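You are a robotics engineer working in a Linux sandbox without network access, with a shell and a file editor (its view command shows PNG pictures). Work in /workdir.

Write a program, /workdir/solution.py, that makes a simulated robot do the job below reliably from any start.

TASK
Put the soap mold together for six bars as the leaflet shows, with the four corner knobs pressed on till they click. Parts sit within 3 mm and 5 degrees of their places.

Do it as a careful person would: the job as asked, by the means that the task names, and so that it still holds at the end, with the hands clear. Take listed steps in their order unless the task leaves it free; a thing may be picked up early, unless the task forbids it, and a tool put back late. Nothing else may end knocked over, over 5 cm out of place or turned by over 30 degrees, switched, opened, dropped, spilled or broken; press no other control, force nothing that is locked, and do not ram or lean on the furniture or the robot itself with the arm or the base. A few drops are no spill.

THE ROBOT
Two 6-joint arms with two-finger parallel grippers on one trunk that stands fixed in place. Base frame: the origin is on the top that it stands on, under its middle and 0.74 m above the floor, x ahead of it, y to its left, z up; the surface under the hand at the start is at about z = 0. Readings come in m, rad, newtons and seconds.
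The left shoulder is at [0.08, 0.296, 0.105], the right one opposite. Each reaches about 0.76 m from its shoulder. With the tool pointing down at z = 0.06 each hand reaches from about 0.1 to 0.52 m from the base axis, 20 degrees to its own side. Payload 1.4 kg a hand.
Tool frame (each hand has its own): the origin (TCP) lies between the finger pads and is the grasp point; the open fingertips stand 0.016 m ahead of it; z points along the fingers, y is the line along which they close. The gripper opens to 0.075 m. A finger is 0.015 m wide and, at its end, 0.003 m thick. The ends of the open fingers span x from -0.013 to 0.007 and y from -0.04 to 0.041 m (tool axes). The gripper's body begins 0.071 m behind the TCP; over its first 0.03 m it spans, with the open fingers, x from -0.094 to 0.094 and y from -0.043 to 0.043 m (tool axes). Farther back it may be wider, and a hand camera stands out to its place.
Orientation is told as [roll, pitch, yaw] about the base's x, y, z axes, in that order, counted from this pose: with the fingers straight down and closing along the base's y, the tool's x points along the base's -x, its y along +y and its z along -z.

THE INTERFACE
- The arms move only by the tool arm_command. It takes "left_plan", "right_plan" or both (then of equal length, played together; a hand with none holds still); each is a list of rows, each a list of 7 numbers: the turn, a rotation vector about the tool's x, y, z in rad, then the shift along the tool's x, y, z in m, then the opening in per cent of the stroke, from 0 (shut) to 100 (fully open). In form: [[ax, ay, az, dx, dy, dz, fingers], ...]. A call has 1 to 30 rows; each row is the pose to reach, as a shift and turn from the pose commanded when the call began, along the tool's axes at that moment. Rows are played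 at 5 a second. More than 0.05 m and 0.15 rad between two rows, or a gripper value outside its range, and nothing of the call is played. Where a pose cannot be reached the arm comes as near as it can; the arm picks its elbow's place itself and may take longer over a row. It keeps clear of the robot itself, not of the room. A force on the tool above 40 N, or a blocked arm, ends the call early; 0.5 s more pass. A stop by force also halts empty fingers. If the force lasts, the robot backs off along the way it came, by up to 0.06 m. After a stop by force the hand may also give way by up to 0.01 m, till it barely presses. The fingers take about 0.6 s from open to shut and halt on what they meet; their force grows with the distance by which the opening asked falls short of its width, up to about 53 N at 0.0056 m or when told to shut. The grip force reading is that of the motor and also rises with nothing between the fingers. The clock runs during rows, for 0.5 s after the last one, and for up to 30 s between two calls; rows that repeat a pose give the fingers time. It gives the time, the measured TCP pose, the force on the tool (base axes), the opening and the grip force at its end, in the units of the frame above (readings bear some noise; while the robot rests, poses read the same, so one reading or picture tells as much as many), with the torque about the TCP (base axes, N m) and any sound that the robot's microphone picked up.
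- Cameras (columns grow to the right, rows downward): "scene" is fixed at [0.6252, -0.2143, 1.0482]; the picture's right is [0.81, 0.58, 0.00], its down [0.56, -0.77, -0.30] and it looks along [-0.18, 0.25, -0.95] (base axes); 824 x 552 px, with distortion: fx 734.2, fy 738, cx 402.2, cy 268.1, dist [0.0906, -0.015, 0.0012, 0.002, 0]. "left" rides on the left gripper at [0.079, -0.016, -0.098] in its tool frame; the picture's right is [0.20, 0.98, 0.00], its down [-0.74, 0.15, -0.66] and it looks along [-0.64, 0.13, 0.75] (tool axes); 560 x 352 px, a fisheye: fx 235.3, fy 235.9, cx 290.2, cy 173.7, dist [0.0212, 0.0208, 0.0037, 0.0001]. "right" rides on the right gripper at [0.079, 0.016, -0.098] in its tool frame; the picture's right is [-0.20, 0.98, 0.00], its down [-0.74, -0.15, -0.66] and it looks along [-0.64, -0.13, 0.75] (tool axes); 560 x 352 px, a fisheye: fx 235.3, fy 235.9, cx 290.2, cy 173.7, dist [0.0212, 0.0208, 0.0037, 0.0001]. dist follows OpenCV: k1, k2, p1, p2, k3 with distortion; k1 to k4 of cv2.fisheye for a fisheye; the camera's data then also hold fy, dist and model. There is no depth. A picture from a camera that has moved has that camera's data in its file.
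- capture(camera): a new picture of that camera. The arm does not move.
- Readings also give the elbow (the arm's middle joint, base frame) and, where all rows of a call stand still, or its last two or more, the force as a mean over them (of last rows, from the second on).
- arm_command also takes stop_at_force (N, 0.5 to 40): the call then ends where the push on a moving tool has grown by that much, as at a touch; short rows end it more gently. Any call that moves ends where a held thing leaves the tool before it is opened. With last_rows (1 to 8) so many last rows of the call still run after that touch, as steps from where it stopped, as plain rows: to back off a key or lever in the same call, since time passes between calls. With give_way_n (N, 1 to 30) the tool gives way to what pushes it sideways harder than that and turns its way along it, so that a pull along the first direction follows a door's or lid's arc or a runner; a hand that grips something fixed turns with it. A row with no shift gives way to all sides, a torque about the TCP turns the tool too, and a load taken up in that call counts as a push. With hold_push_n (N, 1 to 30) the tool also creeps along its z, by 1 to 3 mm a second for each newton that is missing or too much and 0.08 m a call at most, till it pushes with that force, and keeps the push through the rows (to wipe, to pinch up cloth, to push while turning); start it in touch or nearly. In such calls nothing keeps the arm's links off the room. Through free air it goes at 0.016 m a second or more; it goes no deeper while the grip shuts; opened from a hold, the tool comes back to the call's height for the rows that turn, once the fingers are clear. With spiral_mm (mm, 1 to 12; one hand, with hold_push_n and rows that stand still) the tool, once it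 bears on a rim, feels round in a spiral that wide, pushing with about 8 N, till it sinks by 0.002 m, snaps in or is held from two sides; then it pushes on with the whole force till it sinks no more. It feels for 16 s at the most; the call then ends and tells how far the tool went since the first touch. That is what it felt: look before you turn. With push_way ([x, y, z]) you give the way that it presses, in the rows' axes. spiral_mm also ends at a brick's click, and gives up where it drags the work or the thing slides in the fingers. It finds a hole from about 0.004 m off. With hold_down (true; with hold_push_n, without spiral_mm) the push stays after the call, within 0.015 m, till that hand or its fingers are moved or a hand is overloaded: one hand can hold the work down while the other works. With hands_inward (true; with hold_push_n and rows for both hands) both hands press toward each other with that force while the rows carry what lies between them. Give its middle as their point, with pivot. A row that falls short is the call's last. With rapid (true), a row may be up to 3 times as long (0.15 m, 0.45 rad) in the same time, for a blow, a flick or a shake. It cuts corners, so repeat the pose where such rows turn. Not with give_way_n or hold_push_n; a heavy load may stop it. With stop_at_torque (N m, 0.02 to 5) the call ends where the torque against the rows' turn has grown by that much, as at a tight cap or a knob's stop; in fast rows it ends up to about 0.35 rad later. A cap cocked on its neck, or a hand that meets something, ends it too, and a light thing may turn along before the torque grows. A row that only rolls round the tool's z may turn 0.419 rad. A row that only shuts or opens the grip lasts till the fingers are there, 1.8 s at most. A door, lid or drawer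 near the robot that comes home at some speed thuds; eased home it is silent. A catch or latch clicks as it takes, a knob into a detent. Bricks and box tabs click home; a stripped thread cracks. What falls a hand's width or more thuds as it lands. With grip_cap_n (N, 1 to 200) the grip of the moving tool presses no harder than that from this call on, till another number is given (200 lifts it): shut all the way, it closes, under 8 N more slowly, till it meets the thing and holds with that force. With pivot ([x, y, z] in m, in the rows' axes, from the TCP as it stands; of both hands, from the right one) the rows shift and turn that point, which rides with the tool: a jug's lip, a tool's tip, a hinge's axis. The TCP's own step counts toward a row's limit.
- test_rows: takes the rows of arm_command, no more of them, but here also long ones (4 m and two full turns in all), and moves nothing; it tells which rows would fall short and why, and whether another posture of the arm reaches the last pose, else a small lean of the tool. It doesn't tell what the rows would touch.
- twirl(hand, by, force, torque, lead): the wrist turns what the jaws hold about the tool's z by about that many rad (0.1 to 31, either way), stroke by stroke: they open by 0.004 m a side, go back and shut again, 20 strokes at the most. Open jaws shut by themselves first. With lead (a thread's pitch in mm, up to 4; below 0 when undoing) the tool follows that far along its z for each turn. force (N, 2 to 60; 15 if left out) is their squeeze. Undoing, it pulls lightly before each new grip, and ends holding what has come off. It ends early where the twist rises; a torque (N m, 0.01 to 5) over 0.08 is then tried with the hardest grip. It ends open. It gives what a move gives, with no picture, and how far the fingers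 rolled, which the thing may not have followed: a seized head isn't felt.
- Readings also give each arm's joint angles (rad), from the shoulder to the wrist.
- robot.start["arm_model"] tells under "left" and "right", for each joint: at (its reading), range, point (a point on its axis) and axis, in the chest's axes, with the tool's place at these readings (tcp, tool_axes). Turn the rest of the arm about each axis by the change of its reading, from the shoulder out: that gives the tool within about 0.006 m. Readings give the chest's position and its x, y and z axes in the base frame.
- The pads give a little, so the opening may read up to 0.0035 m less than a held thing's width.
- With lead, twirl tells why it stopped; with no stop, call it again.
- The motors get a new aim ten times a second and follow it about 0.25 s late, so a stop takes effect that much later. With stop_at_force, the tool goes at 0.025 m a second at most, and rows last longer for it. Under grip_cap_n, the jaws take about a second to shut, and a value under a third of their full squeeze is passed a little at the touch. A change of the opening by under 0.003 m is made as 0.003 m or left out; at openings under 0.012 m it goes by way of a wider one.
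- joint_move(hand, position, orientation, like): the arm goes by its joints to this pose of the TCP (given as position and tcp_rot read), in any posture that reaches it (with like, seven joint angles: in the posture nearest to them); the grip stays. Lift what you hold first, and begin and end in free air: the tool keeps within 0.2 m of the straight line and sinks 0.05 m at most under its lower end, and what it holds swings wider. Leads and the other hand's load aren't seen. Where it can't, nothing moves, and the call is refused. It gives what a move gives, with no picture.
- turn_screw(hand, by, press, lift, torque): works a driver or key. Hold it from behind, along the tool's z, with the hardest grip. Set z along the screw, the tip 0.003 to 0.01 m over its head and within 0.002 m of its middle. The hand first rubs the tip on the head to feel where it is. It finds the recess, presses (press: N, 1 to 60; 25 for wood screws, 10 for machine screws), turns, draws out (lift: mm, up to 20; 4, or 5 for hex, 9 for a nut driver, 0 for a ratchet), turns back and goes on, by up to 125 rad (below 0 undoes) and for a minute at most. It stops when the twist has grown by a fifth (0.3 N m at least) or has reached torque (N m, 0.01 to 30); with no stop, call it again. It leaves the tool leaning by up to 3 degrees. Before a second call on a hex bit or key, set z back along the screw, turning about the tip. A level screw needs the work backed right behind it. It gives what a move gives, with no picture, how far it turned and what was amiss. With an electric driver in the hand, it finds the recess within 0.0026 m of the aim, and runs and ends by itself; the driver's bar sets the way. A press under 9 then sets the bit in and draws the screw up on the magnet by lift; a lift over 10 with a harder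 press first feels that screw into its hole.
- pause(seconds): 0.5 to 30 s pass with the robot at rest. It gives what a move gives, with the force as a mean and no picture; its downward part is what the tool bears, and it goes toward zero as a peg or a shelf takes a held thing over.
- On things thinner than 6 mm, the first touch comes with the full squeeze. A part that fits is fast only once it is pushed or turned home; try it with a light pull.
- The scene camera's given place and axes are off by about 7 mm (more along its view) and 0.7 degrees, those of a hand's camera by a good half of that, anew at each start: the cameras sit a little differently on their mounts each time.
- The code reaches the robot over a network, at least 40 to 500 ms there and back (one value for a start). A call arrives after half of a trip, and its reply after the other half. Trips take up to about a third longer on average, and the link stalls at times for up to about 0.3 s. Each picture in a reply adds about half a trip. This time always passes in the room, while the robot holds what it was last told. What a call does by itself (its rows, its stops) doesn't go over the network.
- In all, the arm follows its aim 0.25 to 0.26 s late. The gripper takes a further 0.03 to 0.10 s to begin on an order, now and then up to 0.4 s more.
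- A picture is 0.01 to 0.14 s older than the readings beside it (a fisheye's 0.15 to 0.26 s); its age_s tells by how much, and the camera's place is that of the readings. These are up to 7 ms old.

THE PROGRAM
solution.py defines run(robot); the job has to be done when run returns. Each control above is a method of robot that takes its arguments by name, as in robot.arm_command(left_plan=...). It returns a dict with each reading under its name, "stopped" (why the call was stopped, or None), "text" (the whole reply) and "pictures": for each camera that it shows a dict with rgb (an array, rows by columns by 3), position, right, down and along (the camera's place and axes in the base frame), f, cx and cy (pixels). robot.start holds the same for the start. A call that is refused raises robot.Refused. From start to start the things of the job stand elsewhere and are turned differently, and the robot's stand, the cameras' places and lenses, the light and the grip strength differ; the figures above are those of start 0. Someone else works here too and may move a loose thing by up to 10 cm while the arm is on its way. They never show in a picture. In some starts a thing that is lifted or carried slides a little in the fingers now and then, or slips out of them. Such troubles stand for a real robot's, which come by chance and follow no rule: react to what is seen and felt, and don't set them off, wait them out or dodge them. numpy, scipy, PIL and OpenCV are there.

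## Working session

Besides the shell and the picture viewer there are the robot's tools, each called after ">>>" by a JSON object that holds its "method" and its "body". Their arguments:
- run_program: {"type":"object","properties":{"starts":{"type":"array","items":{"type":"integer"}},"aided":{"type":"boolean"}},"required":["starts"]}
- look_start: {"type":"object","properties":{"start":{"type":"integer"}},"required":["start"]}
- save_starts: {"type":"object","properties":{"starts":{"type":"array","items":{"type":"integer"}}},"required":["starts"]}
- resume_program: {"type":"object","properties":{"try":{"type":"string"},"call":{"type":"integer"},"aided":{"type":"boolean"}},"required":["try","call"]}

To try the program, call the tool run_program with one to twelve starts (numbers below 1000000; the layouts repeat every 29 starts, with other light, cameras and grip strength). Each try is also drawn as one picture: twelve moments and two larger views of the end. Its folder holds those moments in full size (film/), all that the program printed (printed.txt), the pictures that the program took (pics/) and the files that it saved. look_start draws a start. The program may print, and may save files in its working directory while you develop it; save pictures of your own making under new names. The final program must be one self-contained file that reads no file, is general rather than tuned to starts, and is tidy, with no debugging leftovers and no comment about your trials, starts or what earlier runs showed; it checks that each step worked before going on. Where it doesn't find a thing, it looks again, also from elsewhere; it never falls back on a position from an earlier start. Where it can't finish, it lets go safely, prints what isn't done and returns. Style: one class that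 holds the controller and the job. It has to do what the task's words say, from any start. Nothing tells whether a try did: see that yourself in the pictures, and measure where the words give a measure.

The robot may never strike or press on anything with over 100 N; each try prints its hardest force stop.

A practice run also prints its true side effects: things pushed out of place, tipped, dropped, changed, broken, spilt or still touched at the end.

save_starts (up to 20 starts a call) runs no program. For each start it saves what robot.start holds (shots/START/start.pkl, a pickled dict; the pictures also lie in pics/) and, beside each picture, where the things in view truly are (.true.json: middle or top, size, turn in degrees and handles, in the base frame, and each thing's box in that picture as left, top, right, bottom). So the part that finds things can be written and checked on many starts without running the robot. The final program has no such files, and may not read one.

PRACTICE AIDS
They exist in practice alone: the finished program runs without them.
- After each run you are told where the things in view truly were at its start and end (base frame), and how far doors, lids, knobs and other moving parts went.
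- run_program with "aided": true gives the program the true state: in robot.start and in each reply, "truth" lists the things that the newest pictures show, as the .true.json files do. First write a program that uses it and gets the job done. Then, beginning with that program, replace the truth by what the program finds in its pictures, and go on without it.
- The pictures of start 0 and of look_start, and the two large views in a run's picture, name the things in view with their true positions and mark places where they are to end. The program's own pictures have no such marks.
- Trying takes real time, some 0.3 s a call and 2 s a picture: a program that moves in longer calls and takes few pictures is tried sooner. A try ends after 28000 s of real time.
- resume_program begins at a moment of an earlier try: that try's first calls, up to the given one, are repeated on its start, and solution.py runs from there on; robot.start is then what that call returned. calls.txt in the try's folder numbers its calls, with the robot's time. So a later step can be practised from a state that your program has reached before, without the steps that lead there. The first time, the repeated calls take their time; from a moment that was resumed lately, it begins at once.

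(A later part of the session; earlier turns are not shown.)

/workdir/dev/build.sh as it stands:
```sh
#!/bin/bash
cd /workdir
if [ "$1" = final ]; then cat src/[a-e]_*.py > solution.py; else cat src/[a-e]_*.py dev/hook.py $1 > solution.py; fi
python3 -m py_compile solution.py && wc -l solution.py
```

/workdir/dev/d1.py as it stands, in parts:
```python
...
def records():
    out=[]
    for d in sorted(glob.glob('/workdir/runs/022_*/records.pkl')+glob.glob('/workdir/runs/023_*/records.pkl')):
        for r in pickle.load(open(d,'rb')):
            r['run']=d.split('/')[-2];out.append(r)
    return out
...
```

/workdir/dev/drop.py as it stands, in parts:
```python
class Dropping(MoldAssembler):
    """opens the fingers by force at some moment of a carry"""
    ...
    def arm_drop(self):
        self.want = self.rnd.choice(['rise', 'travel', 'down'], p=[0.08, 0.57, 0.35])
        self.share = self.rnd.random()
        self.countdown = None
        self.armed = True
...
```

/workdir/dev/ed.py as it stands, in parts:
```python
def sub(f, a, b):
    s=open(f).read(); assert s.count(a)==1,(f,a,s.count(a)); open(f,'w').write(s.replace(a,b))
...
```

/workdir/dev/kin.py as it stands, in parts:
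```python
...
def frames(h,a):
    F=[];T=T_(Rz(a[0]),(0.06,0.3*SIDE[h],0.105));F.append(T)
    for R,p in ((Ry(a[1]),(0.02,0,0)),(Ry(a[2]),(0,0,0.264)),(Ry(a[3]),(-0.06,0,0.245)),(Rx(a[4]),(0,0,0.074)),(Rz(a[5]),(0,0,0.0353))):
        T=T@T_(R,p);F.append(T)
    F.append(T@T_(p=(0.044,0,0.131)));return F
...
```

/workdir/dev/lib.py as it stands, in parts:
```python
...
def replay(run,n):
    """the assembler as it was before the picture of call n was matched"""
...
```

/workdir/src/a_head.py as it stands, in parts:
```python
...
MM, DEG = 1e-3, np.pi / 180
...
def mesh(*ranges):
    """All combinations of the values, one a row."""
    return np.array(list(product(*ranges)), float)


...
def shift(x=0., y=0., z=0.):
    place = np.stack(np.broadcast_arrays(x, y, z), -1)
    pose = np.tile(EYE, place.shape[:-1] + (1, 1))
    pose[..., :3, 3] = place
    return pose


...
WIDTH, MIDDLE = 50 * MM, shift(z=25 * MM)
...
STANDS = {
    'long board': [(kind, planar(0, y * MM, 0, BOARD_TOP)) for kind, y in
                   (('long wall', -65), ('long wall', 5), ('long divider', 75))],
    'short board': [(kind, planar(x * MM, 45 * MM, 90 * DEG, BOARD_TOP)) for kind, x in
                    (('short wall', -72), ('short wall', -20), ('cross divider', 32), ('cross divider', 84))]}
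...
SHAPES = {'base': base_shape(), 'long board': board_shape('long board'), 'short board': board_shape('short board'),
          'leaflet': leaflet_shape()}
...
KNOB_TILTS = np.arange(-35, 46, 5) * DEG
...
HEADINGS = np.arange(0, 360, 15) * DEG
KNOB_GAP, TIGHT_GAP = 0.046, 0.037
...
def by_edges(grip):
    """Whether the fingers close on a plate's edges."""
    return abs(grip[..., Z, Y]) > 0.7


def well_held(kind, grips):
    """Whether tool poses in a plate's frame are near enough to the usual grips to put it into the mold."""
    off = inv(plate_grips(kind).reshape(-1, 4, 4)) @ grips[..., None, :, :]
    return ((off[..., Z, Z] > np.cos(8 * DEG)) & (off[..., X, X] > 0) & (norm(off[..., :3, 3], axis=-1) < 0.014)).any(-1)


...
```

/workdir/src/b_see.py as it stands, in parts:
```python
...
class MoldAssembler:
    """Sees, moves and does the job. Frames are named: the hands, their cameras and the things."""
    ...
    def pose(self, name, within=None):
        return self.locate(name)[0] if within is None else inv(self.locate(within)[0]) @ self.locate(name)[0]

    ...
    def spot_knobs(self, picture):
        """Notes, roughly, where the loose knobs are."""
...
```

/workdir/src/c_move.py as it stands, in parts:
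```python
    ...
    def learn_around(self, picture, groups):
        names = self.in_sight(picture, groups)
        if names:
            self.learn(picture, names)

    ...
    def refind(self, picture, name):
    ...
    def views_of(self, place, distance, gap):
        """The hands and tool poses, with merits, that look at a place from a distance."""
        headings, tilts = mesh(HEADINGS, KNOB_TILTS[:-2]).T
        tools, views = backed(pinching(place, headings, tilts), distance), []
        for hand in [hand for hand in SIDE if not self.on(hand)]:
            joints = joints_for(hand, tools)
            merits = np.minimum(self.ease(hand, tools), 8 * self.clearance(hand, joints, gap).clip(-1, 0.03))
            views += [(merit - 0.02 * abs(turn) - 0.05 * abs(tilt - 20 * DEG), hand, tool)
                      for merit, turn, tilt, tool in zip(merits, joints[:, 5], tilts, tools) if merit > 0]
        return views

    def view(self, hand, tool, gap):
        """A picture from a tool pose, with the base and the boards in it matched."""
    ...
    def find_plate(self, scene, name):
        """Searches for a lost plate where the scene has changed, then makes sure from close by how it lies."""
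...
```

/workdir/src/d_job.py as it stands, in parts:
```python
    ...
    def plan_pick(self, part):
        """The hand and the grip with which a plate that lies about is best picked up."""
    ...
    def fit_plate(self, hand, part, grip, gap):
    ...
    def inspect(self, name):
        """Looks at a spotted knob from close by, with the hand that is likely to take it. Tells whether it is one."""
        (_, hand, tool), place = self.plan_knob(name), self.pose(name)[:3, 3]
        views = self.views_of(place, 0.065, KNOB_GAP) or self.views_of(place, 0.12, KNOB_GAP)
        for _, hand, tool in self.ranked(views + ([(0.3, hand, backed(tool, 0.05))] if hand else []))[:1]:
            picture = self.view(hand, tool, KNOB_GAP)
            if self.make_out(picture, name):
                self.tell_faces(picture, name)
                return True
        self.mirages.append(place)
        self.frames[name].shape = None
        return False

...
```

```bash
cd /workdir; sed -n 670,760p src/d_job.py; cat src/e_tail.py; head -8 dev/hook.py; cat dev/lib.py; cat dev/d1.py; cat dev/ed.py; cat dev/sumry.sh; ls runs | tail -30
```

```text
    def advance(self):
        """Does the step that the state of the job calls for. Tells whether there was one."""
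        kinds, (pull, puller) = self.left_to_do(), self.pull_needed()
        loads = [(hand, part) for hand in SIDE for part in self.on(hand)]
        loose = [part for part in self.on(None) if kinds and part[:-2] == kinds[0] != 'knob']
        if self.unchecked:
            self.check()
        elif loose and not loads:
            hand, grip = self.plan_pick(loose[0])
            log('   pick', hand, grip[:3].round(3).tolist())
            self.fit_plate(hand, loose[0], grip, 0.064 if by_edges(grip) else 0.026)
        elif kinds and not self.base_is_handy(pull):
            self.tow_base(pull)
        elif loads:
            self.deliver(*loads[0])
        elif pull is not EYE:
            self.pull_board(puller, pull)
        elif kinds and kinds[0] in PLATES:
            self.fit_plate(*self.plan_plate(kinds[0]), 0.034)
        elif push := self.plan_push():
            self.push_board(*push)
        elif kinds:
            self.fit_knob()
        else:
            return False
        return True

    def withdraw(self, hand):
        """After a mishap: keeps a part that is still held, lets go of anything else and lifts the hand."""
        for part in self.on(hand):
            if not self.holds(hand):
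                self.lose(part)
        if not self.on(hand) and self.opening[hand] == 0:
            self.relax(hand)
            self.set_gap(hand, min(self.gap(hand) + 0.014, OPEN))
        if self.pose(hand)[Z, 3] < 0.15:
            self.relax(hand)
            slants = mesh(*[(-0.6, -0.3, 0, 0.3, 0.6)] * 2, [1])
            ways = shift(*np.multiply.outer(slants.T, (0.015, 0.03, 0.05))) @ self.pose(hand)
            rooms = np.minimum(self.clearance(hand, joints_for(hand, ways)), 0.1 * self.ease(hand, ways)).clip(-1, 0.01)
            merits = 10 * (rooms.sum(1) - 0.01 * norm(slants[:, :2], axis=1))
            self.glide(hand, self.ranked(list(zip(merits, ways[:, -1])))[0][1])
            self.rise(hand, max(0.15 - self.pose(hand)[Z, 3], 0))

    def give_up(self, reason):
        """Empties and parks the hands, and tells what is not done."""
        undone = self.left_to_do() + ['the long board is not back in its place'] * (self.board_home is not None and bool(self.straying(self.pose('long board')) > 0.05))
        for hand in SIDE:
            try:
                self.withdraw(hand)
                for part in self.on(hand):
                    self.set_aside(hand, part)
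                self.park(hand)
            except (RuntimeError, self.robot.Refused) as error:
                undone.append(str(error))
        print(f"Gave up, as {reason or 'nothing brings the job on'}. Not done: {', '.join(undone)}.")

    def run(self):
        self.prepare()
        least, steps, mishap = np.inf, 0, None
        while self.setbacks < 8 and steps < 16:
            try:
                for hand in SIDE if mishap else ():
                    self.withdraw(hand)
                mishap = None
                self.survey()
                if not self.advance():
                    return print('The mold is put together.')
            except (RuntimeError, self.robot.Refused) as error:
                mishap = error
                self.setbacks += 1
                log('!! mishap', error)
                self.mishap_hook()
            steps += 1
            if len(self.left_to_do()) < least:
                least, steps, self.setbacks = len(self.left_to_do()), 0, 0
                self.barred = {hand: [] for hand in SIDE}
        self.give_up(mishap)


def run(robot):
    MoldAssembler(robot).run()


# ======== development hooks ========
import time as _time, traceback as _tb, pickle as _pk
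np.set_printoptions(precision=3, suppress=True, linewidth=170)
cv2.setNumThreads(1)
_LOG = open('log.txt', 'w')
TRUTH = open('truth.txt', 'w')
import sys,os,glob,pickle,json,time,cv2,numpy as np
sys.path.insert(0,'/workdir/dev')
np.set_printoptions(precision=3,suppress=True,linewidth=170)
src=''.join(open(f).read() for f in sorted(glob.glob('/workdir/src/[a-e]_*.py')))
open('/tmp/sol.py','w').write(src)
exec(compile(src,'/tmp/sol.py','exec'))
from mont import mont
class Fake:
    def __init__(s,n): s.start=pickle.load(open(f'/workdir/shots/{n}/start.pkl','rb'));s.true=json.load(open(f'/workdir/shots/{n}/pics/000_scene.true.json'))['things']
    def capture(s,camera): return {'pictures':s.start['pictures']}
def overlay(m,pic,names,s=2):
    im=cv2.resize(np.uint8(pic.rgb[:,:,::-1]),None,fx=s,fy=s,interpolation=cv2.INTER_CUBIC)
    for k,n in enumerate(names):
        p,st=m.outline(pic,n)
        if len(p):
            for u in m.imaged(pic,n,p,st).pixels: cv2.circle(im,(int((u[0]+.5)*s),int((u[1]+.5)*s)),1 if s>1.5 else 0,[(0,0,255),(255,0,0),(0,255,255),(255,0,255)][k%4],-1)
    return im
def replay(run,n):
    """the assembler as it was before the picture of call n was matched"""
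    d=glob.glob(f'/workdir/runs/{run:03d}_*' if isinstance(run,int) else f'/workdir/runs/{run}')[0]
    m=MoldAssembler.__new__(MoldAssembler);m.__dict__.update(pickle.load(open(f'{d}/state_{n:03d}.pkl','rb')))
    for k,f in m.frames.items():
        s=f.shape; f.shape=None if s is None else {'P':PLATES,'S':SHAPES,'K':{0:KNOB}}[s[0]][s[1]]
    for h in SIDE:
        if h+' fingers' in m.frames: m.frames[h+' fingers'].shape=finger_shape(h)
    cam,lens,names=pickle.load(open(f'{d}/pic_{n:03d}.pkl','rb'))
    return m,develop(cam,lens),names
def relcov(m,a,b,pt):
    (A,ta),(B,tb)=m.locate(a),m.locate(b);t=ta-tb;p=carry(A,np.array([pt]))[0]
    J=B[:3,:3].T@(t[3:]+np.cross(t[:3].T,p).T);return np.sqrt(np.diag(J@m.cov@J.T))
def log(*a): print(*a)
from lib import *
def records():
    out=[]
    for d in sorted(glob.glob('/workdir/runs/022_*/records.pkl')+glob.glob('/workdir/runs/023_*/records.pkl')):
        for r in pickle.load(open(d,'rb')):
            r['run']=d.split('/')[-2];out.append(r)
    return out
if __name__=='__main__':
  ims=[]
  for i,r in enumerate(records()):
    m,after,_=replay(r['run'],r['after']);_,before,_=replay(r['run'],r['before'])
    c=project(after,carry(inv(m.pose('scene')),np.array([r['true']['centre']])))[0].astype(int)
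    diff=np.abs(cv2.GaussianBlur(after.smooth-before.smooth,(0,0),1)).max(2)
    def crop(im): return cv2.getRectSubPix(np.uint8(im.clip(0,255)),(190,150),tuple(map(float,c)))
    im=np.hstack([crop(after.rgb[:,:,::-1]),crop(np.dstack([diff*8]*3))]);cv2.putText(im,f"{i} {r['part']}",(2,12),0,0.45,(0,0,255))
    ims.append(im);print(i,r['run'],r['part'],r['views'],np.median(diff).round(1),np.percentile(diff,90).round(1))
  ims+=[ims[0]*0]*(-len(ims)%4)
  cv2.imwrite('m.png',np.vstack([np.hstack(ims[k:k+4]) for k in range(0,len(ims),4)]))
def sub(f, a, b):
    s=open(f).read(); assert s.count(a)==1,(f,a,s.count(a)); open(f,'w').write(s.replace(a,b))
def between(f, a, b, new):
    s=open(f).read(); i=s.index(a); j=s.index(b,i); open(f,'w').write(s[:i]+new+s[j:])
A,B,C,D=['/workdir/src/'+x for x in ('a_head.py','b_see.py','c_move.py','d_job.py')]
#!/bin/bash
# usage: sumry.sh RUN
for d in /workdir/runs/$1_*; do
  echo "== $(basename $d) $(tail -1 $d/printed.txt | cut -c1-150) | $(tail -1 $d/log.txt | cut -c1-60)"
  echo "   tows $(grep -c '^> tow_base' $d/log.txt) pulls $(grep -c '^> pull_board' $d/log.txt) pushes $(grep -c '^> push_board' $d/log.txt) lays $(grep -c '^> lay_down' $d/log.txt) sways $(grep -c 'down [1-4]' $d/log.txt) press $(grep pressed $d/log.txt | awk '{printf "%s%s ",$2,($3=="True"?"":"!")}') ends $(grep '^   end' $d/log.txt | sed 's/.* \(-\?[0-9.]*\) *\]/\1/' | tr '\n' ' ')"
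  grep -n -E "!!|#[0-9]+ (arm|joint).*(stopped|reach|thud|left|slip)" $d/log.txt | cut -c1-190 | head -8
done
017_start0
017_start12
017_start13
017_start19
017_start22
017_start25
017_start27
017_start28
017_start3
017_start9
018_start3
019_start7
020_start22
020_start7
021_start10
021_start12
021_start20
021_start21
021_start24
021_start25
021_start27
021_start28
021_start3
021_start7
022_start0
022_start13
022_start15
022_start2
022_start23
022_start5
```

```bash
cd /workdir; dev/build.sh; cd dev; cat > d5.py <<'EOF'
from d1 import *
def log(*a): print('   ',*a)
idx=[int(a) for a in sys.argv[1:]]
R=records()
for i in idx or range(len(R)):
    r=R[i]; t0=time.time()
    m,after,_=replay(r['run'],r['after']);_,before,_=replay(r['run'],r['before'])
    m.widths={};m.orderly=before;m.random=np.random.default_rng(i)
    name=r['part']
    if not r['views']: print(i,'no views');continue
    for n in list(SHAPES): m.refind(after,n)
    m.spot_knobs(after)
    def view(hand,tool,gap,r=r,m=m):
        ns=r['views']
        m2,pic,_=replay(r['run'],ns[0])
        keep=m.frames[name]
        m.joints,m.reading,m.state,m.cov=m2.joints,m2.reading,m2.state,m2.cov
        m.frames=m2.frames
        m.learn_around(pic,['base',*STANDS])
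        return pic
    m.view=view
    try:
        m.find_plate(after,name)
    except RuntimeError as e:
        print(i,name,'FAIL',e,r['true']['centre']);continue
    c=(m.pose(name)@MIDDLE)[:3,3]
    msg=f"{i} {name} parent {m.frames[name].parent} err {((c-r['true']['centre'])*1e3).round(0)} t {time.time()-t0:.0f}"
    if m.frames[name].parent is None:
        t0=time.time()
        try:
            hand,grip=m.plan_pick(name)
            tool=m.pose(name)@grip
            msg+=f" pick {hand} edges {by_edges(grip)} ready {well_held(name[:-2],grip)} tool z {tool[:3,2].round(2)} tip z {(tool@shift(z=0.016))[2,3]*1e3:.1f} t {time.time()-t0:.0f}"
        except RuntimeError as e: msg+=f' PICKFAIL {e} t {time.time()-t0:.0f}'
    print(msg,flush=True)
EOF
export OMP_NUM_THREADS=1 OPENBLAS_NUM_THREADS=1; (timeout 560 python3 d5.py 0 1 2 3 4 5 > /tmp/a.txt 2>&1 &  timeout 560 python3 d5.py 6 7 8 9 10 11 > /tmp/b.txt 2>&1; wait); cat /tmp/a.txt /tmp/b.txt
```

```text
2224 solution.py
   found long wall 0 0.95 159 [ 0.446 -0.026  0.005] [ 0.446 -0.028  0.004] 91
0 long wall 0 parent None err [6. 4. 1.] t 9 pick right edges True ready False tool z [ 0.08 -0.03 -1.  ] tip z -0.6 t 0
   found short wall 0 0.9 81 [0.145 0.074 0.035] [0.155 0.07  0.042] 166
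1 short wall 0 parent None err [ 5.  6. -2.] t 6 pick left edges False ready False tool z [ 0.   -0.05 -1.  ] tip z 48.0 t 0
   found short wall 1 0.9 88 [0.214 0.139 0.036] [0.214 0.138 0.036] 0
2 short wall 1 parent short board err [6. 4. 1.] t 6
3 long divider 2 FAIL the long divider 2 cannot be found [0.635, 0.126, 0.019]
4 no views
   found long wall 1 0.89 67 [ 0.395 -0.183  0.047] [ 0.395 -0.183  0.047] 0
5 long wall 1 parent base err [-3. -3. -0.] t 8
   found long wall 0 0.85 94 [ 0.401 -0.184  0.093] [ 0.397 -0.182  0.067] 0
6 long wall 0 parent None err [ 2. -8. -2.] t 9 pick left edges False ready True tool z [ 0.44 -0.7  -0.56] tip z 102.8 t 0
   found short wall 0 0.84 68 [0.155 0.121 0.065] [0.156 0.137 0.036] 0
7 short wall 0 parent short board err [ 4. -1.  1.] t 6
   found short wall 1 0.9 100 [ 0.398 -0.076  0.067] [ 0.398 -0.076  0.067] 0
8 short wall 1 parent None err [ 0. -3.  2.] t 6 pick right edges False ready True tool z [ 0.49  0.3  -0.82] tip z 53.1 t 0
   found cross divider 3 0.66 90 [ 0.489 -0.137  0.049] [ 0.496 -0.134  0.025] 89
9 cross divider 3 parent None err [ -5. -12.  -0.] t 7 pick left edges True ready False tool z [ 0.37 -0.58 -0.73] tip z 23.8 t 0
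   found long wall 1 0.8 149 [0.312 0.129 0.067] [0.312 0.129 0.067] 0
10 long wall 1 parent None err [-6.  5. -1.] t 8 pick left edges False ready True tool z [ 0.66  0.16 -0.74] tip z 94.4 t 0
   found short wall 1 0.92 102 [0.385 0.204 0.067] [0.385 0.204 0.067] 0
11 short wall 1 parent None err [-8.  5.  1.] t 6 pick left edges False ready True tool z [ 0.18 -0.74 -0.65] tip z 85.5 t 0
```

```bash
cd /workdir/dev; export OMP_NUM_THREADS=1 OPENBLAS_NUM_THREADS=1; (timeout 560 python3 d5.py 12 13 14 15 16 17 > /tmp/a.txt 2>&1 &  timeout 560 python3 d5.py 18 19 20 21 22 23 > /tmp/b.txt 2>&1; wait); cat /tmp/a.txt /tmp/b.txt; python3 - <<'EOF'
from d1 import *
for i,r in enumerate(records()): print(i,r['run'],r['part'],r['true'] and (r['true']['centre'],r['true'].get('yaw'),r['true'].get('tilt')),r['views'])
EOF
```

```text
   found long divider 2 0.84 183 [ 0.438 -0.069  0.02 ] [ 0.437 -0.069  0.021] 76
12 long divider 2 parent None err [-0.  9. -0.] t 8 pick right edges True ready False tool z [-0.24  0.7  -0.67] tip z 18.9 t 0
   found long wall 0 0.92 113 [0.525 0.053 0.031] [0.528 0.052 0.027] 1
13 long wall 0 parent None err [-4. -7. -4.] t 7 pick left edges False ready True tool z [ 0.71 -0.03 -0.7 ] tip z 36.6 t 0
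   found short wall 0 0.88 105 [ 0.484 -0.176  0.067] [ 0.484 -0.177  0.067] 1
14 short wall 0 parent None err [-6. -6. -1.] t 6 pick right edges False ready True tool z [ 0.23  0.63 -0.74] tip z 96.7 t 0
   found long divider 2 0.89 129 [ 0.399 -0.148  0.002] [ 0.4   -0.145  0.068] 1
15 long divider 2 parent None err [-4. -4. -1.] t 8 pick left edges False ready True tool z [ 0.63 -0.23 -0.74] tip z 60.2 t 0
   found cross divider 2 0.89 145 [ 0.267 -0.095  0.03 ] [ 0.266 -0.09   0.015] 65
16 cross divider 2 parent None err [-13.  -2.  -6.] t 7 PICKFAIL no hand gets at the cross divider 2 t 0
   found cross divider 3 0.76 140 [ 0.361 -0.077  0.051] [ 0.361 -0.086  0.08 ] 88
17 cross divider 3 parent None err [-14.  -1.  -1.] t 7 pick left edges True ready False tool z [-0.18 -0.47 -0.86] tip z 75.5 t 0
   found long wall 1 0.89 129 [ 0.546 -0.059  0.008] [ 0.546 -0.059  0.002] 88
18 long wall 1 parent None err [0. 2. 0.] t 8 pick right edges True ready False tool z [ 0.26 -0.02 -0.97] tip z -0.8 t 0
   found long wall 0 0.92 157 [ 0.471 -0.061  0.004] [ 0.472 -0.064  0.009] 91
19 long wall 0 parent None err [1. 2. 1.] t 8 PICKFAIL no hand gets at the long wall 0 t 0
   found short wall 0 0.91 79 [ 0.345 -0.128  0.047] [ 0.345 -0.128  0.047] 0
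20 short wall 0 parent base err [ 1.  2. -0.] t 6
   found short wall 1 0.88 102 [ 0.345 -0.128  0.047] [ 0.292 -0.085  0.024] 1
21 short wall 1 parent None err [ 2.  1. -0.] t 7 pick right edges False ready True tool z [ 0.06  0.41 -0.91] tip z 27.2 t 0
   found cross divider 2 0.86 126 [0.229 0.132 0.035] [0.229 0.132 0.035] 0
22 cross divider 2 parent short board err [-51.  -9. -10.] t 7
   found cross divider 3 0.84 133 [0.28  0.147 0.054] [0.28  0.142 0.035] 0
23 cross divider 3 parent short board err [ -2.   3. -10.] t 7
0 022_start0 long wall 0 ([0.44, -0.032, 0.003], -28.0, 90) [106, 109]
1 022_start0 short wall 0 ([0.144, 0.065, 0.044], 89.0, 11) [130, 133]
2 022_start0 short wall 1 ([0.207, 0.13, 0.035], 85.0, 0) [155, 158]
3 022_start0 long divider 2 ([0.635, 0.126, 0.019], -5.0, 107) [184]
4 022_start0 cross divider 2 ([0.567, -0.926, -0.738], -50.0, 90) []
5 022_start13 long wall 1 ([0.398, -0.179, 0.047], -57.0, 0) [70, 73]
6 022_start13 long wall 0 ([0.397, -0.177, 0.097], -57.0, 0) [270, 273]
7 022_start13 short wall 0 ([0.152, 0.139, 0.035], 89.0, 0) [295, 298]
8 022_start13 short wall 1 ([0.396, -0.073, 0.047], 33.0, 0) [330, 333]
9 022_start13 cross divider 3 ([0.502, -0.124, 0.024], 123.0, 90) [418, 421]
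10 022_start2 long wall 1 ([0.319, 0.123, 0.08], 13.0, 12) [88, 92]
11 022_start2 short wall 1 ([0.392, 0.201, 0.085], -77.0, 14) [157, 160]
12 022_start2 long divider 2 ([0.436, -0.077, 0.02], -90.0, 72) [281, 285]
13 022_start23 long wall 0 ([0.532, 0.061, 0.035], -2.0, 0) [151, 154]
14 022_start23 short wall 0 ([0.49, -0.17, 0.087], 70.0, 13) [214, 217]
15 022_start23 long divider 2 ([0.402, -0.144, 0.063], -24.0, 8) [247, 250]
16 022_start23 cross divider 2 ([0.28, -0.088, 0.018], 73.0, 62) [271, 274]
17 022_start23 cross divider 3 ([0.375, -0.084, 0.082], 72.0, 92) [295, 298]
18 022_start5 long wall 1 ([0.545, -0.061, 0.003], -3.0, 90) [86, 89]
19 022_start5 long wall 0 ([0.471, -0.065, 0.009], -26.0, 90) [110, 113]
20 022_start5 short wall 0 ([0.344, -0.13, 0.047], 65.0, 0) [145, 148]
21 022_start5 short wall 1 ([0.285, -0.085, 0.025], 81.0, 0) [169, 172]
22 022_start5 cross divider 2 ([0.28, 0.139, 0.045], 100.0, 0) [420, 423]
23 022_start5 cross divider 3 ([0.282, 0.141, 0.045], 100.0, 5) [546, 549]
```

```bash
cd /workdir/dev; python3 - <<'EOF'
from ed import *
sub(C,"""        headings, tilts = mesh(HEADINGS, KNOB_TILTS[:-2]).T
""","""        headings, tilts = mesh(HEADINGS, np.arange(-35, 56, 5) * DEG).T
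""")
sub(C,"""        return views

    def view(""","""        return views if views or distance > 0.15 else self.views_of(place, distance + 0.055, gap)

    def view(""")
sub(C,'''"""The hands and tool poses, with merits, that look at a place from a distance."""''','''"""The hands and tool poses, with merits, that look at a place from a distance or, failing that, from farther."""''')
sub(D,"""        views = self.views_of(place, 0.065, KNOB_GAP) or self.views_of(place, 0.12, KNOB_GAP)
""","""        views = self.views_of(place, 0.065, KNOB_GAP)
""")
EOF
export OMP_NUM_THREADS=1 OPENBLAS_NUM_THREADS=1; python3 d5.py 3
cat drop.py > ex10.py; cat >> ex10.py <<'EOF'
MAX_MISHAPS = 12
def _fit_plate(self, hand, part, grip, gap):
    self.busy = True
    if self.drops < 3 and self.frames[part].parent and self.rnd.random() < 0.5:
        self.arm_drop(); self.drops += 1
        self.want = 'travel'
    try: return MoldAssembler.fit_plate(self, hand, part, grip, gap)
    finally: self.busy = self.armed = False
Dropping.fit_plate = _fit_plate
def _fit_knob(self): raise KeyError('plates done')
Dropping.fit_knob = _fit_knob
def run(robot):
    m = Dropping(robot)
    m.rnd, m.drops = np.random.default_rng(int(robot.start['pictures']['scene']['rgb'].sum()) % 100000), 0
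    try:
        m.run()
    except Exception:
        log(_tb.format_exc())
        print(_tb.format_exc().split('\n')[-2])
    log('clock', m.reading['clock'], 'cpu', _time.process_time())
EOF
cd ..; dev/build.sh dev/ex10.py
```

```text
   found long divider 2 0.9 143 [0.644 0.123 0.027] [0.642 0.125 0.019] 104
3 long divider 2 parent None err [ 7. -1.  1.] t 8 pick left edges True ready False tool z [ 0.59  0.18 -0.79] tip z 18.0 t 0
2286 solution.py
```

>>> {"method": "run_program", "body": {"starts": [0,5,2,13], "aided": true}}

```text
start 0: the program ran to its end; ended at 859 s after 401 calls; force stops 0; side effects: none; picture: runs/023_start0/film.png
truly, at the start (base frame, m): soap mold base middle [0.538, -0.007, 0.042], turned -95.0 degrees; long mold wall middle [0.779, 0.03, 0.035], turned 2.0 degrees; short mold wall middle [0.157, 0.139, 0.035], turned 86.0 degrees; cross divider middle [0.26, 0.131, 0.045], turned 86.0 degrees; long mold wall middle [0.776, 0.1, 0.035], turned 2.0 degrees; short mold wall middle [0.208, 0.135, 0.035], turned 86.0 degrees; cross divider middle [0.312, 0.127, 0.045], turned 86.0 degrees; long divider middle [0.773, 0.17, 0.035], turned 2.0 degrees; corner knob middle [0.145, -0.006, 0.019], turned 118.0 degrees; corner knob middle [0.2, 0.025, 0.019], turned -4.0 degrees; corner knob middle [0.117, 0.109, 0.019], turned 144.0 degrees; corner knob middle [0.352, 0.142, 0.015], turned 154.0 degrees; soap mold leaflet middle [0.491, 0.348, 0.133], turned 0.0 degrees; parts board middle [0.225, 0.089, 0.012], turned -4.0 degrees; parts board middle [0.776, 0.095, 0.012], turned 2.0 degrees
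truly, at the end (base frame, m): soap mold base middle [0.422, -0.174, 0.042], turned -46.0 degrees; long mold wall middle [0.381, -0.212, 0.047], turned -46.0 degrees; short mold wall middle [0.359, -0.109, 0.047], turned -136.0 degrees; cross divider middle [0.258, 0.131, 0.045], turned 86.0 degrees; long mold wall middle [0.462, -0.134, 0.047], turned -46.0 degrees; short mold wall middle [0.408, -0.16, 0.025], turned -126.0 degrees; cross divider middle [0.31, 0.127, 0.045], turned 86.0 degrees; long divider middle [0.636, 0.161, 0.035], turned -3.0 degrees; corner knob middle [0.143, -0.006, 0.019], turned 118.0 degrees; corner knob middle [0.198, 0.026, 0.019], turned -4.0 degrees; corner knob middle [0.115, 0.109, 0.019], turned 144.0 degrees; corner knob middle [0.352, 0.143, 0.014], turned 150.0 degrees; soap mold leaflet middle [0.491, 0.348, 0.133], turned 0.0 degrees; parts board middle [0.222, 0.089, 0.012], turned -4.0 degrees
Gave up, as no hand gets at the short wall 1. Not done: short wall, long divider, cross divider, cross divider, knob, knob, knob, knob, the long board is not back in its place.

start 5: the program ran to its end; ended at 535 s after 220 calls; force stops 0; side effects: none; picture: runs/023_start5/film.png
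truly, at the start (base frame, m): soap mold base middle [0.5, 0.048, 0.042], turned -160.0 degrees; long mold wall middle [0.766, 0.026, 0.035], turned 2.0 degrees; short mold wall middle [0.128, 0.111, 0.035], turned 100.0 degrees; cross divider middle [0.23, 0.13, 0.045], turned 100.0 degrees; long mold wall middle [0.763, 0.096, 0.035], turned 2.0 degrees; short mold wall middle [0.179, 0.12, 0.035], turned 100.0 degrees; cross divider middle [0.281, 0.139, 0.045], turned 100.0 degrees; long divider middle [0.761, 0.166, 0.035], turned 2.0 degrees; corner knob middle [0.16, 0.035, 0.019], turned -56.0 degrees; corner knob middle [0.237, 0.033, 0.019], turned 63.0 degrees; corner knob middle [0.104, 0.048, 0.019], turned -55.0 degrees; corner knob middle [0.301, 0.031, 0.019], turned 10.0 degrees; soap mold leaflet middle [0.444, 0.349, 0.133], turned 1.0 degrees; parts board middle [0.207, 0.08, 0.012], turned 10.0 degrees
truly, at the end (base frame, m): soap mold base middle [0.408, -0.187, 0.042], turned 134.0 degrees; long mold wall middle [0.367, -0.226, 0.047], turned -46.0 degrees; short mold wall middle [0.061, 0.069, 0.013], turned 104.0 degrees; cross divider middle [0.23, 0.13, 0.045], turned 100.0 degrees; long mold wall middle [0.447, -0.148, 0.047], turned -46.0 degrees; short mold wall middle [0.179, 0.12, 0.035], turned 100.0 degrees; cross divider middle [0.282, 0.139, 0.045], turned 100.0 degrees; long divider middle [0.616, 0.161, 0.035], turned -1.0 degrees; corner knob middle [0.16, 0.035, 0.019], turned -56.0 degrees; corner knob middle [0.238, 0.033, 0.019], turned 63.0 degrees; corner knob middle [0.076, 0.022, 0.009], turned -64.0 degrees; corner knob middle [0.301, 0.031, 0.019], turned 10.0 degrees; soap mold leaflet middle [0.444, 0.349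, 0.133], turned 1.0 degrees; parts board middle [0.207, 0.08, 0.012], turned 10.0 degrees
Gave up, as no hand gets at the short wall 0. Not done: short wall, short wall, long divider, cross divider, cross divider, knob, knob, knob, knob, the long board is not back in its place.

start 2: the program ran to its end; ended at 600 s after 312 calls; force stops 0; side effects: none; picture: runs/023_start2/film.png
truly, at the start (base frame, m): soap mold base middle [0.32, 0.205, 0.042], turned -1.0 degrees; long mold wall middle [0.338, -0.102, 0.035], turned -91.0 degrees; short mold wall middle [0.438, 0.547, 0.035], turned 0.0 degrees; cross divider middle [0.438, 0.443, 0.045], turned 0.0 degrees; long mold wall middle [0.408, -0.103, 0.035], turned -91.0 degrees; short mold wall middle [0.438, 0.495, 0.035], turned 0.0 degrees; cross divider middle [0.438, 0.391, 0.045], turned 0.0 degrees; long divider middle [0.478, -0.105, 0.035], turned -91.0 degrees; corner knob middle [0.31, 0.58, 0.019], turned -180.0 degrees; corner knob middle [0.328, 0.495, 0.019], turned -90.0 degrees; corner knob middle [0.308, 0.372, 0.019], turned 5.0 degrees; corner knob middle [0.353, 0.352, 0.015], turned 112.0 degrees; teal washcloth middle [0.355, -0.28, 0.023], its own corners [[0.35, -0.289, 0.003], [0.463, -0.302, 0.005], [0.404, -0.333, 0.036], [0.226, -0.307, 0.003]], 26% lying open; parts board middle [0.403, -0.103, 0.012], turned -91.0 degrees; parts board middle [0.393, 0.475, 0.012], turned -90.0 degrees
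truly, at the end (base frame, m): soap mold base middle [0.306, 0.18, 0.042], turned 12.0 degrees; long mold wall middle [0.319, 0.126, 0.047], turned 12.0 degrees; short mold wall middle [0.219, 0.161, 0.047], turned -78.0 degrees; cross divider middle [0.335, 0.186, 0.057], turned -78.0 degrees; long mold wall middle [0.295, 0.235, 0.047], turned 12.0 degrees; short mold wall middle [0.395, 0.2, 0.047], turned -78.0 degrees; cross divider middle [0.278, 0.175, 0.057], turned -77.0 degrees; long divider middle [0.307, 0.181, 0.047], turned 12.0 degrees; corner knob middle [0.31, 0.579, 0.019], turned -180.0 degrees; corner knob middle [0.328, 0.494, 0.019], turned -90.0 degrees; corner knob middle [0.308, 0.371, 0.019], turned 5.0 degrees; corner knob middle [0.353, 0.35, 0.014], turned 116.0 degrees; teal washcloth middle [0.355, -0.28, 0.023], its own corners [[0.35, -0.289, 0.003], [0.463, -0.302, 0.005], [0.404, -0.333, 0.036], [0.226, -0.307, 0.003]], 26% lying open; parts board middle [0.393, 0.474, 0.012], turned -90.0 degrees; parts board middle [0.403, -0.103, 0.012], turned -91.0 degrees
KeyError: 'plates done'

start 13: the program ran to its end; ended at 478 s after 214 calls; force stops 0; side effects: none; picture: runs/023_start13/film.png
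truly, at the start (base frame, m): soap mold base middle [0.48, 0.008, 0.042], turned -106.0 degrees; long mold wall middle [0.758, 0.029, 0.035], turned 9.0 degrees; short mold wall middle [0.153, 0.138, 0.035], turned 90.0 degrees; cross divider middle [0.257, 0.138, 0.045], turned 90.0 degrees; long mold wall middle [0.747, 0.098, 0.035], turned 9.0 degrees; short mold wall middle [0.205, 0.138, 0.035], turned 90.0 degrees; cross divider middle [0.309, 0.138, 0.045], turned 90.0 degrees; long divider middle [0.736, 0.167, 0.035], turned 9.0 degrees; corner knob middle [0.117, 0.181, 0.019], turned -150.0 degrees; corner knob middle [0.249, 0.036, 0.019], turned 72.0 degrees; corner knob middle [0.09, 0.079, 0.014], turned -87.0 degrees; corner knob middle [0.348, -0.007, 0.015], turned 71.0 degrees; soap mold leaflet middle [0.5, 0.343, 0.133], turned 0.0 degrees; parts board middle [0.225, 0.093, 0.012], turned 0.0 degrees; parts board middle [0.748, 0.093, 0.012], turned 9.0 degrees
truly, at the end (base frame, m): soap mold base middle [0.447, -0.154, 0.042], turned -58.0 degrees; long mold wall middle [0.494, -0.124, 0.047], turned -58.0 degrees; short mold wall middle [0.183, -0.121, 0.003], turned -4.0 degrees; cross divider middle [0.259, 0.138, 0.045], turned 90.0 degrees; long mold wall middle [0.4, -0.183, 0.047], turned -58.0 degrees; short mold wall middle [0.204, 0.138, 0.035], turned 90.0 degrees; cross divider middle [0.308, 0.138, 0.045], turned 90.0 degrees; long divider middle [0.641, 0.161, 0.035], turned -5.0 degrees; corner knob middle [0.117, 0.181, 0.019], turned -151.0 degrees; corner knob middle [0.238, 0.041, 0.019], turned 57.0 degrees; corner knob middle [0.09, 0.079, 0.014], turned -87.0 degrees; corner knob middle [0.313, -0.067, 0.009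], turned 51.0 degrees; soap mold leaflet middle [0.5, 0.343, 0.133], turned 0.0 degrees; parts board middle [0.224, 0.093, 0.012], turned 0.0 degrees
Gave up, as no hand gets at the short wall 0. Not done: short wall, short wall, long divider, cross divider, cross divider, knob, knob, knob, knob, the long board is not back in its place.
```

```bash
cd /workdir; for s in 0 5 2 13; do echo "=== $s"; grep -n -E "\*\*|!!|found|pick|handover|^> (hand_over|set_aside|find_plate)|end " runs/023_start$s/log.txt | cut -c1-220; done
```

```text
=== 0
70:   end long wall 1 [ 0.3  0.5 -0.1  0.1  0.  -0.3]
84:** dropped ['long wall 0'] travel 0.49 [ 0.383 -0.119  0.131] gap 0.0
85:!! mishap the held thing left the tool (forced)
94:> find_plate #102 t=190 ['long wall 0']
96:   found long wall 0 0.95 161 [ 0.492 -0.052  0.006] [ 0.491 -0.052  0.01 ] 90
99:   pick left [[-0.906, 0.0, 0.423, -0.071], [0.423, 0.0, 0.906, -0.011], [-0.0, 1.0, -0.0, 0.025]]
106:> hand_over #118 t=231 ['left', 'long wall 0']
107:   handover [[-0.86, 0.46, -0.24, 0.38], [-0.49, -0.87, 0.08, -0.13], [-0.17, 0.18, 0.97, 0.25]] [-0.599  0.255  2.034 -0.867  0.921  1.691]
165:> hand_over #186 t=376 ['right', 'long wall 0']
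166:   handover [[0.54, 0.53, -0.66, 0.42], [-0.8, 0.07, -0.6, 0.11], [-0.27, 0.85, 0.46, 0.23]] [ 0.574  0.062  2.004 -0.243 -0.834 -1.219]
200:   end long wall 0 [-0.3  0.3 -0.2  0.   0.2 -0.3]
214:** dropped ['short wall 0'] travel 0.08 [0.182 0.082 0.11 ] gap 0.0
215:!! mishap the held thing left the tool (forced)
224:> find_plate #252 t=504 ['short wall 0']
226:   found short wall 0 0.85 125 [0.174 0.125 0.018] [0.181 0.12  0.034] 88
229:   pick right [[0.707, 0.0, -0.707, 0.045], [0.707, 0.0, 0.707, -0.009], [0.0, -1.0, 0.0, 0.025]]
235:!! mishap the right hand has not got hold of the short wall 0
245:   pick right [[0.574, 0.0, -0.819, 0.048], [0.819, 0.0, 0.574, -0.007], [0.0, -1.0, 0.0, 0.025]]
253:> hand_over #281 t=564 ['right', 'short wall 0']
254:   handover [[0.53, 0.75, 0.4, 0.24], [-0.85, 0.51, 0.16, 0.03], [-0.08, -0.42, 0.9, 0.21]] [ 0.586 -0.504  2.476 -0.102 -0.95  -1.42 ]
267:> hand_over #296 t=595 ['left', 'short wall 0']
268:   handover [[-0.51, 0.49, -0.7, 0.36], [-0.75, 0.15, 0.65, -0.14], [0.42, 0.86, 0.29, 0.28]] [-0.769  0.071  2.172 -0.925  0.802  0.877]
274:!! mishap the right hand has not got hold of the short wall 0
284:> hand_over #313 t=634 ['left', 'short wall 0']
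285:> set_aside #313 t=634 ['left', 'short wall 0']
291:> find_plate #321 t=660 ['short wall 0']
293:   found short wall 0 0.89 111 [ 0.238 -0.256  0.036] [ 0.239 -0.256  0.032] 1
296:   pick right [[-0.906, 0.0, 0.423, -0.016], [0.0, 1.0, 0.0, 0.0], [-0.423, 0.0, -0.906, 0.042]]
324:   end short wall 0 [-0.4 -0.1 -0.1 -0.  -0.1 -0.3]
338:** dropped ['short wall 1'] travel 0.67 [ 0.404 -0.222  0.142] gap 0.0
339:!! mishap the held thing left the tool (forced)
348:> find_plate #384 t=776 ['short wall 1']
350:   found short wall 1 0.8 87 [ 0.41  -0.161  0.03 ] [ 0.411 -0.162  0.031] 93
353:!! mishap no hand gets at the short wall 1
363:!! mishap no hand gets at the short wall 1
373:!! mishap no hand gets at the short wall 1
383:!! mishap no hand gets at the short wall 1
393:!! mishap no hand gets at the short wall 1
403:!! mishap no hand gets at the short wall 1
413:!! mishap no hand gets at the short wall 1
=== 5
24:!! mishap the base is not where it was expected
86:   end long wall 1 [ 0.3  0.   0.1  0.1 -0.2  0.2]
101:** dropped ['long wall 0'] travel 0.66 [ 0.354 -0.191  0.135] gap 0.0
102:!! mishap the held thing left the tool (forced)
111:> find_plate #117 t=276 ['long wall 0']
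113:   found long wall 0 0.67 74 [ 0.35  -0.122  0.061] [ 0.354 -0.191  0.16 ] 0
116:   pick left [[-0.574, 0.0, 0.819, -0.048], [0.0, 1.0, 0.0, 0.0], [-0.819, 0.0, -0.574, 0.042]]
122:!! mishap the left hand has not got hold of the long wall 0
132:   pick left [[-0.906, 0.0, 0.423, 0.009], [-0.423, -0.0, -0.906, 0.011], [0.0, -1.0, 0.0, 0.025]]
136:!! mishap the long wall 0 is not where it was expected
145:> find_plate #142 t=356 ['long wall 0']
147:   found long wall 0 0.94 123 [ 0.386 -0.134  0.053] [ 0.378 -0.144  0.049] 7
150:   pick right [[-0.819, 0.0, 0.574, -0.048], [0.0, 1.0, 0.0, 0.0], [-0.574, 0.0, -0.819, 0.042]]
170:   end long wall 0 [ 0.1 -0.   0.  -0.  -0.3 -0.3]
184:** dropped ['short wall 0'] travel 0.01 [0.118 0.069 0.098] gap 0.0
185:!! mishap the held thing left the tool (forced)
194:> find_plate #198 t=472 ['short wall 0']
196:   found short wall 0 0.92 111 [0.052 0.077 0.002] [0.058 0.071 0.013] 89
199:!! mishap no hand gets at the short wall 0
209:!! mishap no hand gets at the short wall 0
219:!! mishap no hand gets at the short wall 0
229:!! mishap no hand gets at the short wall 0
239:!! mishap no hand gets at the short wall 0
249:!! mishap no hand gets at the short wall 0
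259:!! mishap no hand gets at the short wall 0
=== 2
41:   end long wall 0 [-0.   0.1 -0.   0.1  0.1 -0.3]
55:** dropped ['long wall 1'] travel 0.39 [0.34  0.101 0.132] gap 0.0
56:!! mishap the held thing left the tool (forced)
65:> find_plate #77 t=152 ['long wall 1']
67:   found long wall 1 0.9 182 [0.333 0.03  0.018] [0.331 0.033 0.019] 90
70:   pick left [[-0.996, 0.0, 0.087, -0.009], [-0.087, -0.0, -0.996, 0.011], [0.0, -1.0, 0.0, 0.025]]
77:> hand_over #94 t=193 ['left', 'long wall 1']
78:   handover [[0.9, -0.41, 0.17, 0.28], [0.43, 0.71, -0.56, 0.08], [0.11, 0.57, 0.81, 0.24]] [-0.512 -0.479  1.989  0.708  0.359 -1.119]
127:   end long wall 1 [-0.1 -0.1 -0.2  0.  -0.2  0.5]
153:   end short wall 0 [-0.3  0.3  0.2 -0.   0.4 -0.4]
179:   end short wall 1 [ 0.2  0.2  0.2 -0.   0.3  0.2]
206:   end long divider 2 [ 0.   0.2  0.4  0.3 -0.2  0.6]
232:   end cross divider 2 [ 0.   0.4 -0.2  0.  -0.1  0.9]
259:   end cross divider 3 [-0.1  0.3  0.3  0.   0.2  0.6]
=== 13
70:   end long wall 1 [0.1 0.3 0.  0.  0.4 0.7]
102:   end long wall 0 [ 0.6  0.7 -0.1  0.1 -0.2  0.2]
116:** dropped ['short wall 0'] travel 0.37 [0.298 0.008 0.114] gap 0.0
117:!! mishap the held thing left the tool (forced)
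126:> find_plate #147 t=308 ['short wall 0']
128:   found short wall 0 0.91 109 [ 0.231 -0.043  0.027] [ 0.231 -0.042  0.015] 105
131:   pick right [[0.996, 0.0, -0.087, -0.04], [0.087, 0.0, 0.996, -0.011], [0.0, -1.0, 0.0, 0.025]]
137:!! mishap the right hand does not get at the short wall 0
138:    self.reach_for(hand, part, grip, gap, height)    r = f(self, *a, **k)
147:   pick right [[-0.906, 0.0, -0.423, 0.019], [-0.423, 0.0, 0.906, -0.011], [0.0, 1.0, -0.0, 0.025]]
151:!! mishap the short wall 0 is not where it was expected
160:> find_plate #176 t=384 ['short wall 0']
162:   found short wall 0 0.82 89 [ 0.183 -0.098  0.048] [ 0.182 -0.122  0.007] 109
165:   pick right [[0.906, -0.0, 0.423, -0.019], [0.423, -0.0, -0.906, 0.011], [0.0, 1.0, -0.0, 0.025]]
171:!! mishap the right hand does not get at the short wall 0
172:    self.reach_for(hand, part, grip, gap, height)    r = f(self, *a, **k)
181:   pick right [[-0.996, 0.0, -0.087, 0.013], [0.087, -0.0, -0.996, 0.011], [-0.0, -1.0, 0.0, 0.025]]
187:!! mishap the right hand does not get at the short wall 0
188:    self.reach_for(hand, part, grip, gap, height)    r = f(self, *a, **k)
197:!! mishap no hand gets at the short wall 0
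207:!! mishap no hand gets at the short wall 0
217:!! mishap no hand gets at the short wall 0
```

```bash
cd /workdir; sed -n 99,200p runs/023_start0/log.txt | cut -c1-170
```

```text
   pick left [[-0.906, 0.0, 0.423, -0.071], [0.423, 0.0, 0.906, -0.011], [-0.0, 1.0, -0.0, 0.025]]
> fit_plate #104 t=201 ['left', 'long wall 0', 0.064]
> reach_for #104 t=201 ['left', 'long wall 0', 0.064, 0.055]
  #107 t=217 left camera: long_wall_0=0.94/116 base=0.79/396 long_board=0.74/352 long_divider_2=0.91/104 short_board=0.86/51
  #109 t=220 left camera: long_wall_0=0.96/123
     reach miss [-0.1 -0.1  4.1]
  #118 t=231 left camera: long_wall_0=0.87/115
> hand_over #118 t=231 ['left', 'long wall 0']
   handover [[-0.86, 0.46, -0.24, 0.38], [-0.49, -0.87, 0.08, -0.13], [-0.17, 0.18, 0.97, 0.25]] [-0.599  0.255  2.034 -0.867  0.921  1.691]
  #121 t=240 left camera: long_wall_0=0.88/115
> reach_for #121 t=240 ['right', 'long wall 0', 0.034, 0.055]
  #123 t=244 right camera: long_wall_0=0.81/143 long_board=0.80/167 long_divider_2=0.68/53
  #125 t=246 right camera: long_wall_0=0.79/143
     reach miss [ 0.3 -0.   0.4]
  #131 t=254 right camera: long_wall_0=0.86/88
> survey #133 t=264 []
  #135 t=268 scene: base=0.87/410 long_wall_1=0.76/105
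  #135 t=268 scene: long_board=0.81/343 long_divider_2=0.98/119
  #135 t=268 scene: short_board=0.86/311 short_wall_0=0.93/65 short_wall_1=0.93/65 cross_divider_2=0.89/74 cross_divider_3=0.92/74
  #135 t=268 scene: leaflet=0.95/197
   at base [ 0.427 -0.172] 133 | long board [0.638 0.088] -3 | short board [0.229 0.092] -5 knobs 4
> insert #135 t=268 ['right', 'long wall 0']
  #137 t=272 right camera: long_wall_0=0.84/88
  #137 t=272 right camera: base=0.82/250 long_wall_1=0.91/95
  #140 t=276 right camera: long_wall_0=0.86/87
  #140 t=276 right camera: base=0.84/383 long_wall_1=0.91/113
   aligned [-0.2 -0.   0.   0.7  0.3 54.2]
   down 0 [-0.6  0.2  0.3  0.8 -1.5 50.9]
   down 0 [-0.6  0.2  0.3  0.2 -1.4 50.7]
  #147 t=289 right camera: long_wall_0=0.89/78
  #147 t=289 right camera: base=0.86/431 long_wall_1=0.91/117
   down 1 [ 0.  -0.9  0.2  1.7  0.6 49.4]
  #150 t=297 right camera: long_wall_0=0.87/79
  #150 t=297 right camera: base=0.84/428 long_wall_1=0.91/117
   down 2 [ 0.  -0.5  0.1  1.6  0.3 49.9]
  #153 t=306 right camera: long_wall_0=0.92/75
  #153 t=306 right camera: base=0.82/431 long_wall_1=0.92/118
   down 3 [-0.1 -0.1 -0.2 -0.3 -0.7 48.2]
  #156 t=309 right camera: long_wall_0=0.89/87
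  #156 t=309 right camera: base=0.83/343 long_wall_1=0.92/110
   aligned [-0.1 -0.   0.4  0.1 -0.1 56.1]
   down 0 [ 0.   0.1  0.   0.   0.1 50.6]
   down 0 [-0.3  0.1  0.1  0.  -0.2 50.5]
  #163 t=322 right camera: long_wall_0=0.85/78
  #163 t=322 right camera: base=0.84/431 long_wall_1=0.92/117
   down 1 [ 0.3 -0.4  0.4  1.8 -0.3 50.1]
  #166 t=331 right camera: long_wall_0=0.87/78
  #166 t=331 right camera: base=0.84/425 long_wall_1=0.91/117
   down 2 [-0.5 -0.7  0.2  1.6  0.1 49.6]
  #169 t=339 right camera: long_wall_0=0.85/80
  #169 t=339 right camera: base=0.83/427 long_wall_1=0.92/117
   down 3 [-0.6 -0.5 -0.1  1.5 -0.5 49.9]
  #172 t=343 right camera: long_wall_0=0.80/87
  #172 t=343 right camera: base=0.84/342 long_wall_1=0.93/111
   aligned [-0.3  0.1  0.2 -0.4  0.4 57.7]
   down 0 [-0.3  0.1  0.2  0.4 -0.7 50.3]
   down 0 [-0.3  0.1  0.1  0.4 -0.7 50. ]
  #179 t=356 right camera: long_wall_0=0.85/78
  #179 t=356 right camera: base=0.83/430 long_wall_1=0.91/117
   down 1 [-0.  -0.5 -0.   1.6 -0.6 49.8]
  #182 t=364 right camera: long_wall_0=0.85/79
  #182 t=364 right camera: base=0.84/427 long_wall_1=0.90/117
   down 2 [-0.4 -0.7 -0.1  1.3 -0.4 49.5]
  #185 t=373 right camera: long_wall_0=0.86/80
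  #185 t=373 right camera: base=0.84/428 long_wall_1=0.91/117
   down 3 [-0.3 -0.5 -0.1  1.3 -0.6 49.9]
> hand_over #186 t=376 ['right', 'long wall 0']
   handover [[0.54, 0.53, -0.66, 0.42], [-0.8, 0.07, -0.6, 0.11], [-0.27, 0.85, 0.46, 0.23]] [ 0.574  0.062  2.004 -0.243 -0.834 -1.219]
  #189 t=388 right camera: long_wall_0=0.87/88
> reach_for #189 t=388 ['left', 'long wall 0', 0.034, 0.055]
  #191 t=393 left camera: long_wall_0=0.79/114 base=0.78/287 long_wall_1=0.78/43 long_board=0.84/127 short_board=0.87/74 cross_divider_3=0.84/46
  #193 t=395 left camera: long_wall_0=0.83/136
     reach miss [-0.   0.   0.3]
  #199 t=404 left camera: long_wall_0=0.86/92
> survey #200 t=411 []
  #202 t=414 scene: base=0.87/408 long_wall_1=0.77/102
  #202 t=414 scene: long_board=0.81/343 long_divider_2=0.97/119
  #202 t=414 scene: short_board=0.86/311 short_wall_0=0.93/65 short_wall_1=0.93/65 cross_divider_2=0.89/74 cross_divider_3=0.92/74
  #202 t=414 scene: leaflet=0.95/193
   at base [ 0.426 -0.173] 133 | long board [0.639 0.086] -3 | short board [0.23  0.092] -5 knobs 4
> insert #202 t=414 ['left', 'long wall 0']
  #205 t=424 left camera: long_wall_0=0.92/92
  #205 t=424 left camera: base=0.82/441 long_wall_1=0.92/111
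  #208 t=427 left camera: long_wall_0=0.94/92
  #208 t=427 left camera: base=0.83/529 long_wall_1=0.91/116
   aligned [-0.2 -0.1 -0.1 -0.1  0.6 54. ]
   down 0 [-0.2 -0.4  0.   0.4 -0.3 48. ]
   down 0 [-0.2 -0.4 -0.1 -0.  -0.6 42.3]
   down 0 [-0.2 -0.5  0.  -0.2 -0.9 37. ]
   down 0 [-0.3 -0.6 -0.   0.3 -0.6 33.7]
   down 0 [-0.3 -0.7  0.1  0.1 -0.5 30.8]
   down 0 [-0.3 -0.7  0.1  0.5 -0.6 28.6]
  #219 t=445 left camera: long_wall_0=0.68/25
  #219 t=445 left camera: base=0.76/695 long_wall_1=0.85/115
   down 1 [-0.3  1.   0.1 -0.2  0.8 14.2]
   down 0 [-0.3 -0.6  0.1  1.3 -0.1  7.9]
   down 0 [-0.3 -0.8  0.   1.6 -0.1  4.1]
   down 0 [-0.3 -0.9  0.   1.7 -0.1  4.6]
  #225 t=458 left camera: base=0.75/743 long_wall_1=0.92/113
   down 1 [-0.   0.3  0.   0.2  0.6  0.9]
  #229 t=463 left camera: long_wall_0=0.80/85 base=0.80/584 long_wall_1=0.92/115
   end long wall 0 [-0.3  0.3 -0.2  0.   0.2 -0.3]
```

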